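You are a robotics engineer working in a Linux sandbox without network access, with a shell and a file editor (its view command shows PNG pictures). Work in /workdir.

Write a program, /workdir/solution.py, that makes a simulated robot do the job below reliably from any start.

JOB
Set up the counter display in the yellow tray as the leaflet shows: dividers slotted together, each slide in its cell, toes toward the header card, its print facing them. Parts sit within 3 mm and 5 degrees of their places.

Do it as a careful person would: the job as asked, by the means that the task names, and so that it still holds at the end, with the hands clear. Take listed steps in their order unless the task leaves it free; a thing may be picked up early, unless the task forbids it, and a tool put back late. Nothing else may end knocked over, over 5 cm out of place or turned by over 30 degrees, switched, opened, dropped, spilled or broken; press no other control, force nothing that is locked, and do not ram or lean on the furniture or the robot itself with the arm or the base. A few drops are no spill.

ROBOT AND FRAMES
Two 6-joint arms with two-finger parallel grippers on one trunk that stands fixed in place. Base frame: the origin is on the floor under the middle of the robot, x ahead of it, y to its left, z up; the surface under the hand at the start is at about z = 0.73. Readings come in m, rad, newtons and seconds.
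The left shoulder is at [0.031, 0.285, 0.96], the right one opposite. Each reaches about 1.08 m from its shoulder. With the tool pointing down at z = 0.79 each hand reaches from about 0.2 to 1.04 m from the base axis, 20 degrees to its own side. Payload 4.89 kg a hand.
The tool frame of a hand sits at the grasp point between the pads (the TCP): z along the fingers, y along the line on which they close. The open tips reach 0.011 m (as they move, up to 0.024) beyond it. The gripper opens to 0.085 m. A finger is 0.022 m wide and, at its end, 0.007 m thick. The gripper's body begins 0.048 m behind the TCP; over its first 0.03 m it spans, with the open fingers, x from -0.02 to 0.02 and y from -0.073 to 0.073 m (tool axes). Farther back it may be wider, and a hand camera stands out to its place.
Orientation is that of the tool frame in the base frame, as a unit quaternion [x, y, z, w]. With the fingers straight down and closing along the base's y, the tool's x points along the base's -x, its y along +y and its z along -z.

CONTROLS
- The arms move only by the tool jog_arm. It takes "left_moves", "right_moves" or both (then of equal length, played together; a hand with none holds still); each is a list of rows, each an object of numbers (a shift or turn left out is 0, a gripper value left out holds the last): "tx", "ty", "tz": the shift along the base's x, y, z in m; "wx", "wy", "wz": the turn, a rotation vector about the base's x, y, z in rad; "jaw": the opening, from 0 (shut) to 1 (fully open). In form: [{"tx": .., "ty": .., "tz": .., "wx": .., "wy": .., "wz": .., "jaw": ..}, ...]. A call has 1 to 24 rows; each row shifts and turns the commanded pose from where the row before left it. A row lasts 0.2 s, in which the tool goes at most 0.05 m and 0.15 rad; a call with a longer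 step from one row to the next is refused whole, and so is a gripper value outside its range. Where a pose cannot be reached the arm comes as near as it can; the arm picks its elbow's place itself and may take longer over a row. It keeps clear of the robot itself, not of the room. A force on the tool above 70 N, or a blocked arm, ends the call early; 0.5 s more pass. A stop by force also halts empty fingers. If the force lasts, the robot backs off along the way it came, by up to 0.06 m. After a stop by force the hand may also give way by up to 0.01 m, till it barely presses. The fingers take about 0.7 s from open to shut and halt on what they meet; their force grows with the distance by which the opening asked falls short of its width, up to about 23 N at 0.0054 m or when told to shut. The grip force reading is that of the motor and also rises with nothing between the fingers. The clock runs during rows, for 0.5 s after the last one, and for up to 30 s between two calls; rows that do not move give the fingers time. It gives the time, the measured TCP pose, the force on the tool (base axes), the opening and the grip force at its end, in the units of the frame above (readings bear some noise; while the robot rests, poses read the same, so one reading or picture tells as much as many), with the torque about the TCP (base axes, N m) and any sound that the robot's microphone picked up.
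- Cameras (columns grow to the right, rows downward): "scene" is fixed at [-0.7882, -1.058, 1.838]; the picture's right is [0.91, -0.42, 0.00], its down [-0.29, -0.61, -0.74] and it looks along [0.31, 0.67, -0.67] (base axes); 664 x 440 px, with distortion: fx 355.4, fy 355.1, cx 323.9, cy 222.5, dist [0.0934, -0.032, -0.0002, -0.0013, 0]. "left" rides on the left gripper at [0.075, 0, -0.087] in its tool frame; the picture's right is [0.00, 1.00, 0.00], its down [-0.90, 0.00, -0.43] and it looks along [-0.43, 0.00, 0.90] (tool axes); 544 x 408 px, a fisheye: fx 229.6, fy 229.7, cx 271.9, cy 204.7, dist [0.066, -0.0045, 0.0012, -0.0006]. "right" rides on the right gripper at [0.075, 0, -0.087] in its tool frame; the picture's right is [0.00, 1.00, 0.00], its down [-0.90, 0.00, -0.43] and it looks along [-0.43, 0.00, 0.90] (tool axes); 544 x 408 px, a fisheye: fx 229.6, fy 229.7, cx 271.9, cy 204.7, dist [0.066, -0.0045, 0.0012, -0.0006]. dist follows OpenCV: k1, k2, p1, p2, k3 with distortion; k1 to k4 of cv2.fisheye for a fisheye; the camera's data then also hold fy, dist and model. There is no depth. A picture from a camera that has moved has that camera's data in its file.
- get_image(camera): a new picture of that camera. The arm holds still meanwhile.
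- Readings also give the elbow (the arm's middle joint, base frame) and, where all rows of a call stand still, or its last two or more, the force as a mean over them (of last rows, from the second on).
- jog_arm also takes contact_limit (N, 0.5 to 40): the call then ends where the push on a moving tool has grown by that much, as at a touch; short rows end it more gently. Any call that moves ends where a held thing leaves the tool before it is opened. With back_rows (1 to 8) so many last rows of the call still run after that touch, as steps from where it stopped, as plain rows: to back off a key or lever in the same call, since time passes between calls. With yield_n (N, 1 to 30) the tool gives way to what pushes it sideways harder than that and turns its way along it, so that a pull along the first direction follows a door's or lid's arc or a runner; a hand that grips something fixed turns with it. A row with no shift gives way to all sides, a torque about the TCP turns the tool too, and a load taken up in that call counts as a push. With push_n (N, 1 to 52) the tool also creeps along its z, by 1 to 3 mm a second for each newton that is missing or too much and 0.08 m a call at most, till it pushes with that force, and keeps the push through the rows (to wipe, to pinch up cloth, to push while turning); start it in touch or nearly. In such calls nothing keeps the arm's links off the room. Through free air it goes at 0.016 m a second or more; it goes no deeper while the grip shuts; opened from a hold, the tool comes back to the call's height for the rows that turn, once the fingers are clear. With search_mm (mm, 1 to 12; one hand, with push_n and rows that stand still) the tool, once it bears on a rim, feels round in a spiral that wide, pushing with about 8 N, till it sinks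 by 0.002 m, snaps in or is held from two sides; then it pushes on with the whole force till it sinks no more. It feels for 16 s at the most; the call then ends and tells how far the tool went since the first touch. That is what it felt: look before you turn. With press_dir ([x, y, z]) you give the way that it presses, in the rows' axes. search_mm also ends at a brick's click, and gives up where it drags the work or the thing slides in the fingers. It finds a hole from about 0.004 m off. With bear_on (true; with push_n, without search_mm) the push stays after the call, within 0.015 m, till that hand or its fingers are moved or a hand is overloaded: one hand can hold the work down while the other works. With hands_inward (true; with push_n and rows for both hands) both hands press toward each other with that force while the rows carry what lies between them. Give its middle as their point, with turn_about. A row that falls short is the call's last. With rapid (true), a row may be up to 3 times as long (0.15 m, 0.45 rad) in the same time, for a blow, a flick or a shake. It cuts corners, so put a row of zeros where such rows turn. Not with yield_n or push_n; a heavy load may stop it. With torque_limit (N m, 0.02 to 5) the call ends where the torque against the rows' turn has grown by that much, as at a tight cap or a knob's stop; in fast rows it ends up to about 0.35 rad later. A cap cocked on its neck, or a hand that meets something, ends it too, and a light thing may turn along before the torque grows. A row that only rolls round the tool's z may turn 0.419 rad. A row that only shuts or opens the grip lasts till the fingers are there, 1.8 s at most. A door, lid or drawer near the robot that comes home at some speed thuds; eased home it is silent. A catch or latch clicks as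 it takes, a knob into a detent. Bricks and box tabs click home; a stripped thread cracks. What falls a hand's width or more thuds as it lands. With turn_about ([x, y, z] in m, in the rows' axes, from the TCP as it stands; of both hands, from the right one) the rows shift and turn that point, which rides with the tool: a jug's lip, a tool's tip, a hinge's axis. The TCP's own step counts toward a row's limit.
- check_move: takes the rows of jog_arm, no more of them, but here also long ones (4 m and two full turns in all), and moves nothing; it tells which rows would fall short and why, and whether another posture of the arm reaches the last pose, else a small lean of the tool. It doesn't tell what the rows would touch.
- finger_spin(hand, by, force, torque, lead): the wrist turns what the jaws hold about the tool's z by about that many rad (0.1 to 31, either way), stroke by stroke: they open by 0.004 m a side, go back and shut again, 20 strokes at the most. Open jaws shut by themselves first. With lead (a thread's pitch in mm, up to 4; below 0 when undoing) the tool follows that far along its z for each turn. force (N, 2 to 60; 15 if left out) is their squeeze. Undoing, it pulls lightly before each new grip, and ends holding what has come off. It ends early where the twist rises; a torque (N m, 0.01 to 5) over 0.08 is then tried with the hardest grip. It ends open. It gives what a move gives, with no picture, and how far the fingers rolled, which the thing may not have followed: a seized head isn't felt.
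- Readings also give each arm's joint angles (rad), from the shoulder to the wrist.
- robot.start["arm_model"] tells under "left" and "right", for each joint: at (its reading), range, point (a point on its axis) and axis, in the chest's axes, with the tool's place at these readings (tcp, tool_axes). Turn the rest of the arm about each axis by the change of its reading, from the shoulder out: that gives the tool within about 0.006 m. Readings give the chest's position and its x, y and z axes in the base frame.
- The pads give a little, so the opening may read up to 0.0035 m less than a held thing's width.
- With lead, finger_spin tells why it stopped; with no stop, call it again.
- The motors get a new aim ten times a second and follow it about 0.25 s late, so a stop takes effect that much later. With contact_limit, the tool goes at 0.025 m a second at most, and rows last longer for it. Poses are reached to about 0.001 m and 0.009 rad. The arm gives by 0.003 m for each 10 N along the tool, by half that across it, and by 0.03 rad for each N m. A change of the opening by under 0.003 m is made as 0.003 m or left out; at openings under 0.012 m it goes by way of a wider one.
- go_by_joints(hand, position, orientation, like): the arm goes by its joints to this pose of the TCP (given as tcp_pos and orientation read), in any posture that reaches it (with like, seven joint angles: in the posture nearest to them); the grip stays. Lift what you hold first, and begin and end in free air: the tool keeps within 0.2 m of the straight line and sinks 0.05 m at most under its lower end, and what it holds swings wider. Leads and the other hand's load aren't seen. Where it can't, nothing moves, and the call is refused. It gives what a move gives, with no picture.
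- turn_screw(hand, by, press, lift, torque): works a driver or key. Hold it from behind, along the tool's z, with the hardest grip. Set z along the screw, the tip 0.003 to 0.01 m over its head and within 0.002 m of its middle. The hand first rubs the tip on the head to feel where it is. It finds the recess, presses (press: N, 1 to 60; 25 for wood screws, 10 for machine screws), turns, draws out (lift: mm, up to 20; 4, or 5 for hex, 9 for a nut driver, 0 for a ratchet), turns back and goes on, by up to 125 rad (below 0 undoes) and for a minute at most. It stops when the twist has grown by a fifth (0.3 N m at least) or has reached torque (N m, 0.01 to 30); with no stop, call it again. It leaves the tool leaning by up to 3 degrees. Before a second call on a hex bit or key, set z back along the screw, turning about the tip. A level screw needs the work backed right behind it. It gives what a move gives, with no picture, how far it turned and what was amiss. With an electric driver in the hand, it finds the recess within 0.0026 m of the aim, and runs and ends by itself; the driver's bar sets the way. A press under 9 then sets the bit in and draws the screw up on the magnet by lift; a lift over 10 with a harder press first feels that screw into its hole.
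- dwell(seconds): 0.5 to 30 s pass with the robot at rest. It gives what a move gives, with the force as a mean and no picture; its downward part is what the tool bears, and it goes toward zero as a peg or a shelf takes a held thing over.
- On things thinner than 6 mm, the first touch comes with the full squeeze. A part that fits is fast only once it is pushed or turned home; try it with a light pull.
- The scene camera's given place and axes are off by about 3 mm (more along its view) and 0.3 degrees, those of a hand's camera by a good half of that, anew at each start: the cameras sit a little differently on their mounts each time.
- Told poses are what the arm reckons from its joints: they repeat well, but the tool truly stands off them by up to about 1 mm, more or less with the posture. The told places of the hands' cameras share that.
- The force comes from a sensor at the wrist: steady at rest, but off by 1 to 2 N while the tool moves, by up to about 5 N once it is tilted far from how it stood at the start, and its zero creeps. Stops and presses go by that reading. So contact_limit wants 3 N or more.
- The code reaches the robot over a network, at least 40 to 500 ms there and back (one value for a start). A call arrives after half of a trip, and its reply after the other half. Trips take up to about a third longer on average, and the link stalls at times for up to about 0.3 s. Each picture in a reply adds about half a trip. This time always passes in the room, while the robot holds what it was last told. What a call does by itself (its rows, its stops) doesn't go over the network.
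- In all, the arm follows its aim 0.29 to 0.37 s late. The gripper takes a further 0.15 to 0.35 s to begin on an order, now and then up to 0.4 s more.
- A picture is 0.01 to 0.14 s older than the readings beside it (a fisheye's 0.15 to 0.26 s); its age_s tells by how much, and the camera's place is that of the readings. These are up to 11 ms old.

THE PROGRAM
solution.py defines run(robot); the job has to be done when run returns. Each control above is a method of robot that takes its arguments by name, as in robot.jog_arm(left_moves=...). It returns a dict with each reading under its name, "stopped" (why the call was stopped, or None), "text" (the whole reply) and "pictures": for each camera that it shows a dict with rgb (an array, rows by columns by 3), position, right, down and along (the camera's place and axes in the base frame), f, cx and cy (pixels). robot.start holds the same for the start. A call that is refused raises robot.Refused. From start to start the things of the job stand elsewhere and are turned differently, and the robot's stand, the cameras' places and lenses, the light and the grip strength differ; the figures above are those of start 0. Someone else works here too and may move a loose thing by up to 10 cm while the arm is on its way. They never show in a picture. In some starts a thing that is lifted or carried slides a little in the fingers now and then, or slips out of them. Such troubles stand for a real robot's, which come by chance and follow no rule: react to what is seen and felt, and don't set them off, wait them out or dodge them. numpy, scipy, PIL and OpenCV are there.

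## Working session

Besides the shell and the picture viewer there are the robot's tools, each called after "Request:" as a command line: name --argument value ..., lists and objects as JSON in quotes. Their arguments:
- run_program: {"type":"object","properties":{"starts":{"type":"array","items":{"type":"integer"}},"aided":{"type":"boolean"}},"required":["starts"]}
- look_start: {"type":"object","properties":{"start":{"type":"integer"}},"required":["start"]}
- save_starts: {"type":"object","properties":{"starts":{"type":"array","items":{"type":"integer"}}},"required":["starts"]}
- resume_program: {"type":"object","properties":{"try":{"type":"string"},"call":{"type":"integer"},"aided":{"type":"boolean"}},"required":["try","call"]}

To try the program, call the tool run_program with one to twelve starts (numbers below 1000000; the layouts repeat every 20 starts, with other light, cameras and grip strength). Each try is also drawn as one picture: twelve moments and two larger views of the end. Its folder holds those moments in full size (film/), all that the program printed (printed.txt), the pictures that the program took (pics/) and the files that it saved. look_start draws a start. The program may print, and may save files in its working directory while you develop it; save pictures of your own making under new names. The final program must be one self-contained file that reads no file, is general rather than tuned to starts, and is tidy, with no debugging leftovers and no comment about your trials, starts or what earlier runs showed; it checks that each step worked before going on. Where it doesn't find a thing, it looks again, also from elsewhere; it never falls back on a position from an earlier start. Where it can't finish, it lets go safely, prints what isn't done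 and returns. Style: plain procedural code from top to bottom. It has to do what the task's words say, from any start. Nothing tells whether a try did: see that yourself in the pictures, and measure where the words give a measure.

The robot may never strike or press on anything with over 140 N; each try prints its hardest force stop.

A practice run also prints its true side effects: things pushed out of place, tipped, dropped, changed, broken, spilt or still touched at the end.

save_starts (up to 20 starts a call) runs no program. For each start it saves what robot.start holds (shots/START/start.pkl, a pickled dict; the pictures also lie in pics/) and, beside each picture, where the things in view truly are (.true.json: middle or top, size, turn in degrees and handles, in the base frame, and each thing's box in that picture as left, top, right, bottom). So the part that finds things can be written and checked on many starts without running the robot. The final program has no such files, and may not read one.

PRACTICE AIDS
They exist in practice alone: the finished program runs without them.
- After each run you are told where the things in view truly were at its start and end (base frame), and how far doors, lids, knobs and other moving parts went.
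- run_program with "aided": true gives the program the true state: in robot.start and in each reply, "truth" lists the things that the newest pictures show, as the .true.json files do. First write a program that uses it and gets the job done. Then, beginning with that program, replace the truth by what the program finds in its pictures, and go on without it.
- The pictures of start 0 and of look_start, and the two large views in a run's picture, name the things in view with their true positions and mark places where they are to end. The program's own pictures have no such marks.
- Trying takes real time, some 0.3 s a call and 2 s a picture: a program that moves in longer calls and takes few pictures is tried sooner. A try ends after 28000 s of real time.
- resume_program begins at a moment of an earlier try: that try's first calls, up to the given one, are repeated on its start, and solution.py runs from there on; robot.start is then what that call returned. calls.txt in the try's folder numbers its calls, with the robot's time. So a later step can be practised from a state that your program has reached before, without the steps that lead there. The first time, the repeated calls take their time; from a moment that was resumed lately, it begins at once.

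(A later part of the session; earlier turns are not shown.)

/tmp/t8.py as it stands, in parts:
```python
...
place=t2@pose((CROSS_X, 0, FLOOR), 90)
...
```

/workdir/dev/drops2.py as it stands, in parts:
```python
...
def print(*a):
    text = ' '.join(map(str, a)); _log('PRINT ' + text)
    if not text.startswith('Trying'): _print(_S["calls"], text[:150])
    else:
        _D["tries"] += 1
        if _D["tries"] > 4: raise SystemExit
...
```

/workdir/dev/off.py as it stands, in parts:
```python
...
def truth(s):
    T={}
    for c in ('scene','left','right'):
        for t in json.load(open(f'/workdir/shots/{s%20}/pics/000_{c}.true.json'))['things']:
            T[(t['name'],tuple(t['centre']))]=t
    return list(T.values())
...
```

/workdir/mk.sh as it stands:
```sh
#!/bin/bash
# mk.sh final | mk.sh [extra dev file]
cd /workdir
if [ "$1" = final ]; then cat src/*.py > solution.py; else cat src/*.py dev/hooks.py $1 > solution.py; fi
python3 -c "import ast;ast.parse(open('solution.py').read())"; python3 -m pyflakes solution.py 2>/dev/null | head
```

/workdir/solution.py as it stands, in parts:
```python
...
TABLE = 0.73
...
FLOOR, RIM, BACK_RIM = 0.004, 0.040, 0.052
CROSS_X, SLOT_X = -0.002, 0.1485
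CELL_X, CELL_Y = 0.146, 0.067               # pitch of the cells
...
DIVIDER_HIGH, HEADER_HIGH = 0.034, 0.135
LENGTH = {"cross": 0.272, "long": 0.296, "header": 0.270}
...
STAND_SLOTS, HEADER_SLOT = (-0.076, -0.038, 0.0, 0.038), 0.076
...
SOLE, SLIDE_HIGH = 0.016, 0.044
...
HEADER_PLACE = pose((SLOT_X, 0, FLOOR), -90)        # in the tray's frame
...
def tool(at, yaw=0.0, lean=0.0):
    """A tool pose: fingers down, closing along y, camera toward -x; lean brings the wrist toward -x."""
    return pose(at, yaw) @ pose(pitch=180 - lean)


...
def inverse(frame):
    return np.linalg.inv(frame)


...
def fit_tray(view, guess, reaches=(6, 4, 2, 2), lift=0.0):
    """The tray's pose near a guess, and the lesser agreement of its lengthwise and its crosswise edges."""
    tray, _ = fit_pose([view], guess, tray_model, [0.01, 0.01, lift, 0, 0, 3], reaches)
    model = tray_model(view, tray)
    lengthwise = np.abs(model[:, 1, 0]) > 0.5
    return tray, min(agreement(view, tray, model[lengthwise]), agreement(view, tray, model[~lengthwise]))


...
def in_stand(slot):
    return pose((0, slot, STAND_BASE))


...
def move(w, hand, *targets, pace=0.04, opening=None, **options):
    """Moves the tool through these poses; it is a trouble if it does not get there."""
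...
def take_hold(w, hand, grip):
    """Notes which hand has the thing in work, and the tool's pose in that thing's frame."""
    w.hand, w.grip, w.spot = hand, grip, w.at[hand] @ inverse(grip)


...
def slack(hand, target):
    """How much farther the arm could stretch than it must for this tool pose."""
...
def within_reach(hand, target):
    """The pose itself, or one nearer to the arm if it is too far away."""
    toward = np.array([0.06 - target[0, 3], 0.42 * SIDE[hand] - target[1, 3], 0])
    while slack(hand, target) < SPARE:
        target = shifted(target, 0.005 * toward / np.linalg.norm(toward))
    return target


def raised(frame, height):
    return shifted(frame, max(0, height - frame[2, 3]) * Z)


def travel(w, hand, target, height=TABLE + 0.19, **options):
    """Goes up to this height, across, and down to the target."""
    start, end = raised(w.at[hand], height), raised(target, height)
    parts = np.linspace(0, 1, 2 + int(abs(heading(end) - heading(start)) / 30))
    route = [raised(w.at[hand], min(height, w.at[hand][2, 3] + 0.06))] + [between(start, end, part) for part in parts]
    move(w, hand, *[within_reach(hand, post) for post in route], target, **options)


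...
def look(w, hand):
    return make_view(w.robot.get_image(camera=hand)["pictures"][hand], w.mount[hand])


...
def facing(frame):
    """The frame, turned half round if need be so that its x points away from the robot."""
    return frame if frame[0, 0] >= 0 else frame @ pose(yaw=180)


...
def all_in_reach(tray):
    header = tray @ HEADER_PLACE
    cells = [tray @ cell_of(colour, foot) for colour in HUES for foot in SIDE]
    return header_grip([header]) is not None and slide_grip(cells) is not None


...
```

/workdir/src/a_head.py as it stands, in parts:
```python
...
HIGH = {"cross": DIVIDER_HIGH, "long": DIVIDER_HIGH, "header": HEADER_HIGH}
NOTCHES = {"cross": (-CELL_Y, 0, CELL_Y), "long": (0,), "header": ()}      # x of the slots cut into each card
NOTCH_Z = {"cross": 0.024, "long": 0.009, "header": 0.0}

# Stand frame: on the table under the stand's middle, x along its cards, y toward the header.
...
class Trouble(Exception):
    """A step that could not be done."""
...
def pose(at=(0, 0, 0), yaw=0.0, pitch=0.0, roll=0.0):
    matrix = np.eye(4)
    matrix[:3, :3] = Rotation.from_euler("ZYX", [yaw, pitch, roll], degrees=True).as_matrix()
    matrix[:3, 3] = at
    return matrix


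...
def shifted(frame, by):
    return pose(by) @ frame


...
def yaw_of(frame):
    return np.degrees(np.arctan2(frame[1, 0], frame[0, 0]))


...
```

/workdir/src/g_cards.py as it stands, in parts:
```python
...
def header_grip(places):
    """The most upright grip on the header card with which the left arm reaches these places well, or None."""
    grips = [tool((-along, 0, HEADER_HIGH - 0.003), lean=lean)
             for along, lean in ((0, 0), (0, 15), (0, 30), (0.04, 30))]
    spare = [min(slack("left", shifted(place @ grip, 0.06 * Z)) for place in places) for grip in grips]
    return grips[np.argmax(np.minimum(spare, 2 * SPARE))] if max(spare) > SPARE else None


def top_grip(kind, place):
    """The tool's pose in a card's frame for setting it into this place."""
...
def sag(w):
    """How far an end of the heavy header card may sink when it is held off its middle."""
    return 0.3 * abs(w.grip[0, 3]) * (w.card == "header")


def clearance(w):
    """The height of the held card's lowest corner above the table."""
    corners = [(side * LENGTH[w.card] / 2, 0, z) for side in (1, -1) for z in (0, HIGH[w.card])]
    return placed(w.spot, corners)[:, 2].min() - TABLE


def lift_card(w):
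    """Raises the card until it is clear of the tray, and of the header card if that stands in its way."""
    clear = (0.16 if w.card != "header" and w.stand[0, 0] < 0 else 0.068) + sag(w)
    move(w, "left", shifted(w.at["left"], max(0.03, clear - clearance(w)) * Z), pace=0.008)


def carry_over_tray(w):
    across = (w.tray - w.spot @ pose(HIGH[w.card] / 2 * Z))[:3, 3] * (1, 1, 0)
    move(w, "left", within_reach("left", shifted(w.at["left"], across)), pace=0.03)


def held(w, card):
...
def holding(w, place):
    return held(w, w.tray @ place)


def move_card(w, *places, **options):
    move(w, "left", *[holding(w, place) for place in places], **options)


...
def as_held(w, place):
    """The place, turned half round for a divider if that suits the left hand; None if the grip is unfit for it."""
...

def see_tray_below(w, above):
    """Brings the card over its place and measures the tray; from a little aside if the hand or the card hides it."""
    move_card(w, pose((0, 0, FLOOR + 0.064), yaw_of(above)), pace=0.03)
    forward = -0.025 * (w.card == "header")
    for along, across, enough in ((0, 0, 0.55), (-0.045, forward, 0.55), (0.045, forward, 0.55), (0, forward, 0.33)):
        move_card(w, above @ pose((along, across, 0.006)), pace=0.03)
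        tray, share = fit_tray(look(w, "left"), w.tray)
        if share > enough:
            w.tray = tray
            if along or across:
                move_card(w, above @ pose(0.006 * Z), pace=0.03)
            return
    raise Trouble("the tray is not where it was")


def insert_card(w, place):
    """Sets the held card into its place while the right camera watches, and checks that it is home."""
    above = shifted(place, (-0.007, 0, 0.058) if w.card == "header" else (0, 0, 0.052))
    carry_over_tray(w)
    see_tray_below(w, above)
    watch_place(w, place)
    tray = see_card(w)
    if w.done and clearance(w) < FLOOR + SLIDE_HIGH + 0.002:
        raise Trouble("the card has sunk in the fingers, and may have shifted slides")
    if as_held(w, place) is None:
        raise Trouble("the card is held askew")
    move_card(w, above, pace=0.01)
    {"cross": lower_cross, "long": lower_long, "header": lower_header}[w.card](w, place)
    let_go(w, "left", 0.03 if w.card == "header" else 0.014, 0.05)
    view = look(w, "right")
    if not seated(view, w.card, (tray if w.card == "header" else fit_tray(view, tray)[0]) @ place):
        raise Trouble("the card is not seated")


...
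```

View /tmp/b.png

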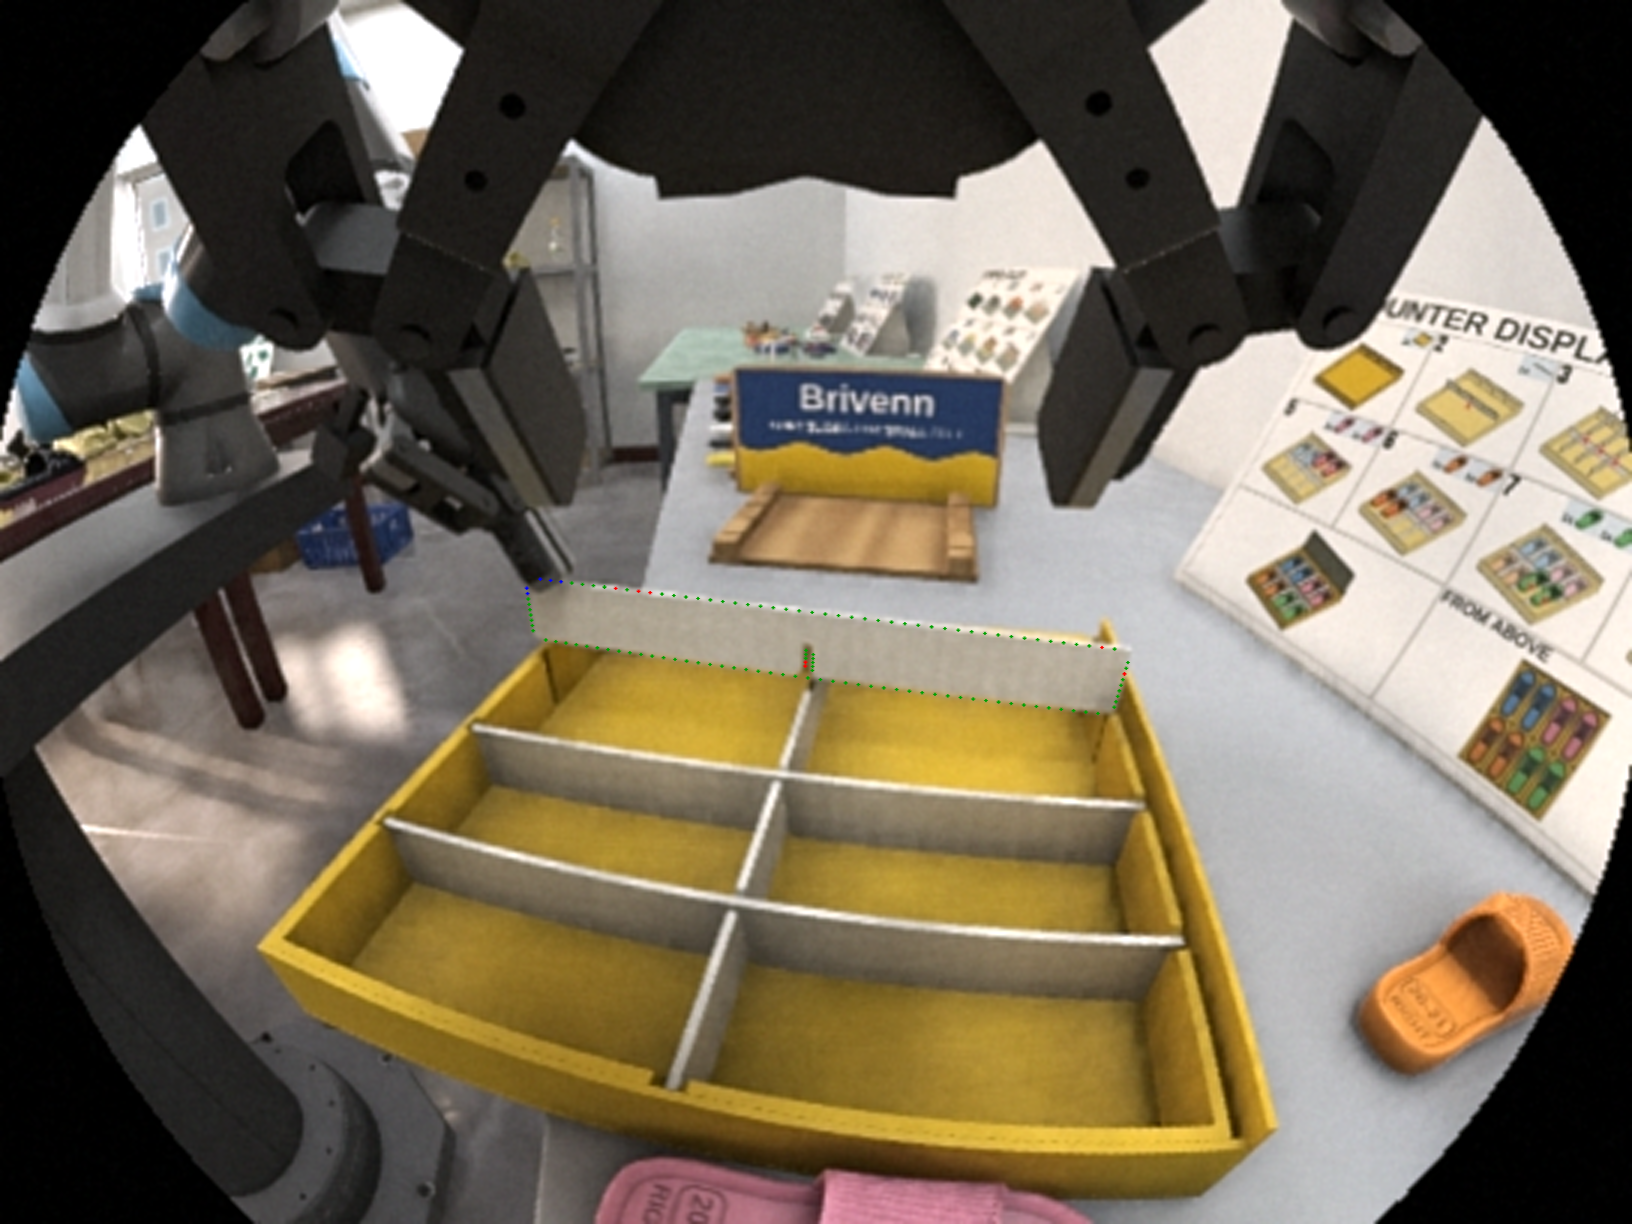

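```bash
cd /workdir && python3 - <<'EOF'
p='src/g_cards.py'; s=open(p).read()
old='''def carry_over_tray(w):
    across = (w.tray - w.spot @ pose(HIGH[w.card] / 2 * Z))[:3, 3] * (1, 1, 0)
    move(w, "left", within_reach("left", shifted(w.at["left"], across)), pace=0.03)
'''
new='''def carry_over_tray(w):
    across = (w.tray - w.spot @ pose(HIGH[w.card] / 2 * Z))[:3, 3] * (1, 1, 0)
    high = shifted(w.at["left"], max(0, CARD_CARRY + sag(w) - clearance(w)) * Z)
    move(w, "left", within_reach("left", high), within_reach("left", shifted(high, across)), pace=0.03)
'''
assert old in s; s=s.replace(old,new)
old=s[s.index('def see_tray_below'):s.index('def insert_card')]
new='''def hover_card(w, place):
    """Carries the held card across at its carrying height, and lowers it straight to this place."""
    high = within_reach("left", holding(w, raised(place, CARD_CARRY)))
    travel(w, "left", high, high[2, 3], pace=0.03)
    move_card(w, place, pace=0.01)


def see_tray_below(w, above):
    """Brings the card over its place and measures the tray; from a little aside if the hand or the card hides it."""
    move(w, "left", within_reach("left", holding(w, pose(CARD_CARRY * Z, yaw_of(above)))), pace=0.03)
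    forward = -0.025 * (w.card == "header")
    for along, across, enough in ((0, 0, 0.55), (-0.045, forward, 0.55), (0.045, forward, 0.55), (0, forward, 0.33)):
        hover_card(w, above @ pose((along, across, 0.006)))
        tray, share = fit_tray(look(w, "left"), w.tray)
        if share > enough:
            w.tray = tray
            if along or across:
                hover_card(w, above @ pose(0.006 * Z))
            return
    raise Trouble("the tray is not where it was")


'''
s=s.replace(old,new); open(p,'w').write(s)
p='src/a_head.py'; s=open(p).read()
old='''NOTCH_Z = {"cross": 0.024, "long": 0.009, "header": 0.0}
'''
new=old+'''CARD_CARRY = 0.088                          # a card carried this high clears the tray even if it sinks in the fingers
'''
assert old in s; s=s.replace(old,new); open(p,'w').write(s)
EOF
./mk.sh final; awk 'length>120' solution.py; python3 -m pyflakes solution.py 2>/dev/null; diff bak/solution_047.py solution.py; ls dev; grep -n "def shifted" -A6 solution.py; grep -n "def tool" -A8 solution.py; grep -n "def check_slides_meanwhile" -A25 solution.py
```

```text
34a35
> CARD_CARRY = 0.088                          # a card carried this high clears the tray even if it sinks in the fingers
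1009c1010,1011
<     move(w, "left", within_reach("left", shifted(w.at["left"], across)), pace=0.03)
---
>     high = shifted(w.at["left"], max(0, CARD_CARRY + sag(w) - clearance(w)) * Z)
>     move(w, "left", within_reach("left", high), within_reach("left", shifted(high, across)), pace=0.03)
1372a1375,1381
> def hover_card(w, place):
>     """Carries the held card across at its carrying height, and lowers it straight to this place."""
>     high = within_reach("left", holding(w, raised(place, CARD_CARRY)))
>     travel(w, "left", high, high[2, 3], pace=0.03)
>     move_card(w, place, pace=0.01)
> 
> 
1375c1384
<     move_card(w, pose((0, 0, FLOOR + 0.064), yaw_of(above)), pace=0.03)
---
>     move(w, "left", within_reach("left", holding(w, pose(CARD_CARRY * Z, yaw_of(above)))), pace=0.03)
1378c1387
<         move_card(w, above @ pose((along, across, 0.006)), pace=0.03)
---
>         hover_card(w, above @ pose((along, across, 0.006)))
1383c1392
<                 move_card(w, above @ pose(0.006 * Z), pace=0.03)
---
>                 hover_card(w, above @ pose(0.006 * Z))
after.sh
base.py
before.py
bench040.py
cam.py
cardbench.py
cases040.pkl
colstat.py
drops.py
drops2.py
dropsum.py
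e1.py
e2.py
e3.py
e4.py
e5.py
e6.py
e7.py
fallbench.py
findbench.py
gripbench.py
griptest.py
hooks.py
judge.py
laystat.py
lc.sh
lg.sh
mont.py
off.py
r630.py
r702.py
reach.py
sheet.py
shove.py
straybench.py
traymoves.py
unseat.py
verdict.py
w630_315.pkl
w630_335.pkl
w702.pkl
96:def shifted(frame, by):
97-    return pose(by) @ frame
98-
99-
100-def inverse(frame):
101-    return np.linalg.inv(frame)
102-
91:def tool(at, yaw=0.0, lean=0.0):
92-    """A tool pose: fingers down, closing along y, camera toward -x; lean brings the wrist toward -x."""
93-    return pose(at, yaw) @ pose(pitch=180 - lean)
94-
95-
96-def shifted(frame, by):
97-    return pose(by) @ frame
98-
99-
1700:def check_slides_meanwhile(w):
1701-    """A falling header card may have shifted slides. They are seen to while the left hand waits with the card."""
1702-    hold_card_aside(w)
1703-    card, grip = w.card, w.grip
1704-    w.card, w.hand = None, "right"
1705-    try:
1706-        persist(w, check_slides)
1707-        park(w, "right")
1708-    finally:
1709-        w.card = card
1710-        take_hold(w, "left", grip)
1711-
1712-
1713-# ---------------------------------------------------------------- the job
1714-
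1715-def check_display(w):
1716-    """Looks at the whole display once more, with both cameras, since the fingers may hide a part from one."""
1717-    parts = [(f"the {colour} {foot} slide", cell_of(colour, foot), slide_model(TINT[colour]))
1718-             for colour, foot in w.done]
1719-    parts += [(f"a {kind} divider", place, top_model(0.12)) for kind, place in w.cards if kind != "header"]
1720-    for hand, y, yaw in (("left", 0, 0), ("right", -0.1, -90)):
1721-        park(w, OTHER[hand])
1722-        view = look_from(w, hand, camera_over(w.tray, (0, y, 0.33), yaw, -20))
1723-        see_tray(w, view)
1724-        fits = [fit_pose([view], w.tray @ place, model, flat(0.002, 2), (3, 2, 2)) for _, place, model in parts]
1725-        parts = [part for part, (seen, share) in zip(parts, fits)
```

```bash
cd /workdir && python3 - <<'EOF'
p='src/g_cards.py'; s=open(p).read()
old='''    if w.done and clearance(w) < FLOOR + SLIDE_HIGH + 0.002:
        raise Trouble("the card has sunk in the fingers, and may have shifted slides")
'''
new='''    if w.done and clearance(w) < RIM + 0.002:
        raise Trouble("the card has sunk onto the tray's rim, and may have shifted slides")
'''
assert old in s; s=s.replace(old,new); open(p,'w').write(s)
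EOF
./mk.sh final; awk 'length>120' solution.py; cp -r src bak/src_c14a
cat > /tmp/dry.py <<'EOF'
# Dry run of the carry with an ideal arm: lowest card height on level stretches, and reach, for all layouts.
exec(open('/workdir/dev/off.py').read())
def run_case(tray,stand,kind,place,slot):
    w=SimpleNamespace(tray=tray,stand=stand,card=kind,hand='left',holds={'left':True,'right':False},at={},done=[])
    forward=inverse(stand)@facing(stand)
    grip=top_grip(kind,tray@place)
    if kind=='header': grip=header_grip([stand@in_stand(slot)@forward,tray@place@forward])
    if slot==STAND_SLOTS[-1]: grip=tool((0.008-LENGTH[kind]/2,0,DIVIDER_HIGH+0.008),lean=28)
    if grip is None: return None
    w.at['left']=stand@in_stand(slot)@forward@grip
    take_hold(w,'left',forward@grip)
    log=[]
    def fake_jog(w,hand,steps,opening=None,**o):
        for s in steps:
            assert np.linalg.norm(s[:3])<=0.05 and np.linalg.norm(s[3:])<=0.15
            T=w.at[hand].copy(); T[:3,3]+=s[:3]; T[:3,:3]=Rotation.from_rotvec(s[3:]).as_matrix()@T[:3,:3]
            w.at[hand]=T; w.spot=T@inverse(w.grip); log.append((slack(hand,T),clearance(w),np.hypot(*s[:2])))
    globals()['jog']=fake_jog; globals()['look']=lambda w,h:None; globals()['fit_tray']=lambda v,t,*a:(t,1.0)
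    lift_card(w)
    p=as_held(w,place)
    if p is None: return 'unfit'
    n=len(log)
    above=shifted(p,(-0.007,0,0.058) if kind=='header' else (0,0,0.052))
    carry_over_tray(w); see_tray_below(w,above)
    L=np.array(log[n:]); low=L[L[:,1]<0.085]
    return 'slack %.0f low-travel %.0f end %.0f'%(L[:,0].min()*1000,low[:,2].sum()*1000,L[-1,1]*1000)
for s in range(20):
    T=truth(s); t=[x for x in T if 'tray' in x['name']][0]; st=[x for x in T if 'three-slot' in x['name']][0]
    key=[k for k in t if 'turn' in k or 'yaw' in k][0]
    tray=pose((*t['centre'][:2],TABLE),t[key]+90); stand=pose((*st['centre'][:2],TABLE),st[key])
    while not all_in_reach(tray): tray=shifted(tray,-0.003*facing(tray)[:3,0])
    out=[run_case(tray,stand,'cross',pose((CROSS_X,0,FLOOR),90),0.0)]
    out+=[run_case(tray,stand,'long',pose((CROSS_X,y,FLOOR)),sl) for y,sl in ((-CELL_Y,-0.076),(CELL_Y,0.038))]
    out+=[run_case(tray,stand,'header',HEADER_PLACE,HEADER_SLOT)]
    print(s,' | '.join(map(str,out)))
EOF
python3 /tmp/dry.py
```

```text
0 slack 265 low-travel 0 end 62 | slack 239 low-travel 0 end 62 | slack 379 low-travel 0 end 62 | slack 125 low-travel 0 end 68
1 slack 200 low-travel 0 end 62 | slack 184 low-travel 0 end 62 | slack 409 low-travel 0 end 62 | slack 52 low-travel 0 end 68
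2 slack 88 low-travel 0 end 62 | slack 72 low-travel 0 end 62 | slack 193 low-travel 0 end 62 | slack 12 low-travel 0 end 68
3 slack 130 low-travel 0 end 62 | slack 103 low-travel 0 end 62 | slack 258 low-travel 0 end 62 | slack 32 low-travel 0 end 68
4 slack 312 low-travel 0 end 62 | slack 301 low-travel 0 end 62 | slack 457 low-travel 0 end 62 | slack 171 low-travel 0 end 68
5 slack 120 low-travel 0 end 62 | slack 138 low-travel 0 end 62 | slack 376 low-travel 0 end 62 | slack 93 low-travel 0 end 68
6 slack 121 low-travel 0 end 62 | slack 101 low-travel 0 end 62 | slack 319 low-travel 0 end 62 | slack 41 low-travel 0 end 68
7 slack 144 low-travel 0 end 62 | slack 116 low-travel 0 end 62 | slack 317 low-travel 0 end 62 | slack 49 low-travel 0 end 68
8 slack 98 low-travel 0 end 62 | slack 91 low-travel 0 end 62 | slack 315 low-travel 0 end 62 | slack 30 low-travel 0 end 68
9 slack 140 low-travel 0 end 62 | slack 124 low-travel 0 end 62 | slack 348 low-travel 0 end 62 | slack 23 low-travel 0 end 68
10 slack 220 low-travel 0 end 62 | slack 209 low-travel 0 end 62 | slack 442 low-travel 0 end 62 | slack 67 low-travel 0 end 68
11 slack 202 low-travel 0 end 62 | slack 176 low-travel 0 end 62 | slack 320 low-travel 0 end 62 | slack 64 low-travel 0 end 68
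12 slack 168 low-travel 0 end 62 | slack 159 low-travel 0 end 62 | slack 369 low-travel 0 end 62 | slack 38 low-travel 0 end 68
13 slack 148 low-travel 0 end 62 | slack 154 low-travel 0 end 62 | slack 334 low-travel 0 end 62 | slack 128 low-travel 0 end 68
14 slack 222 low-travel 0 end 62 | slack 210 low-travel 0 end 62 | slack 438 low-travel 0 end 62 | slack 71 low-travel 0 end 68
15 slack 139 low-travel 0 end 62 | slack 109 low-travel 0 end 62 | slack 261 low-travel 0 end 62 | slack 47 low-travel 0 end 68
16 slack 162 low-travel 0 end 62 | slack 153 low-travel 0 end 62 | slack 332 low-travel 0 end 62 | slack 34 low-travel 0 end 68
17 slack 88 low-travel 0 end 62 | slack 71 low-travel 0 end 62 | slack 293 low-travel 0 end 62 | slack 14 low-travel 0 end 68
18 slack 177 low-travel 0 end 62 | slack 155 low-travel 0 end 62 | slack 349 low-travel 0 end 62 | slack 35 low-travel 0 end 68
19 slack 113 low-travel 0 end 62 | slack 114 low-travel 0 end 62 | slack 353 low-travel 0 end 62 | slack 40 low-travel 0 end 68
```

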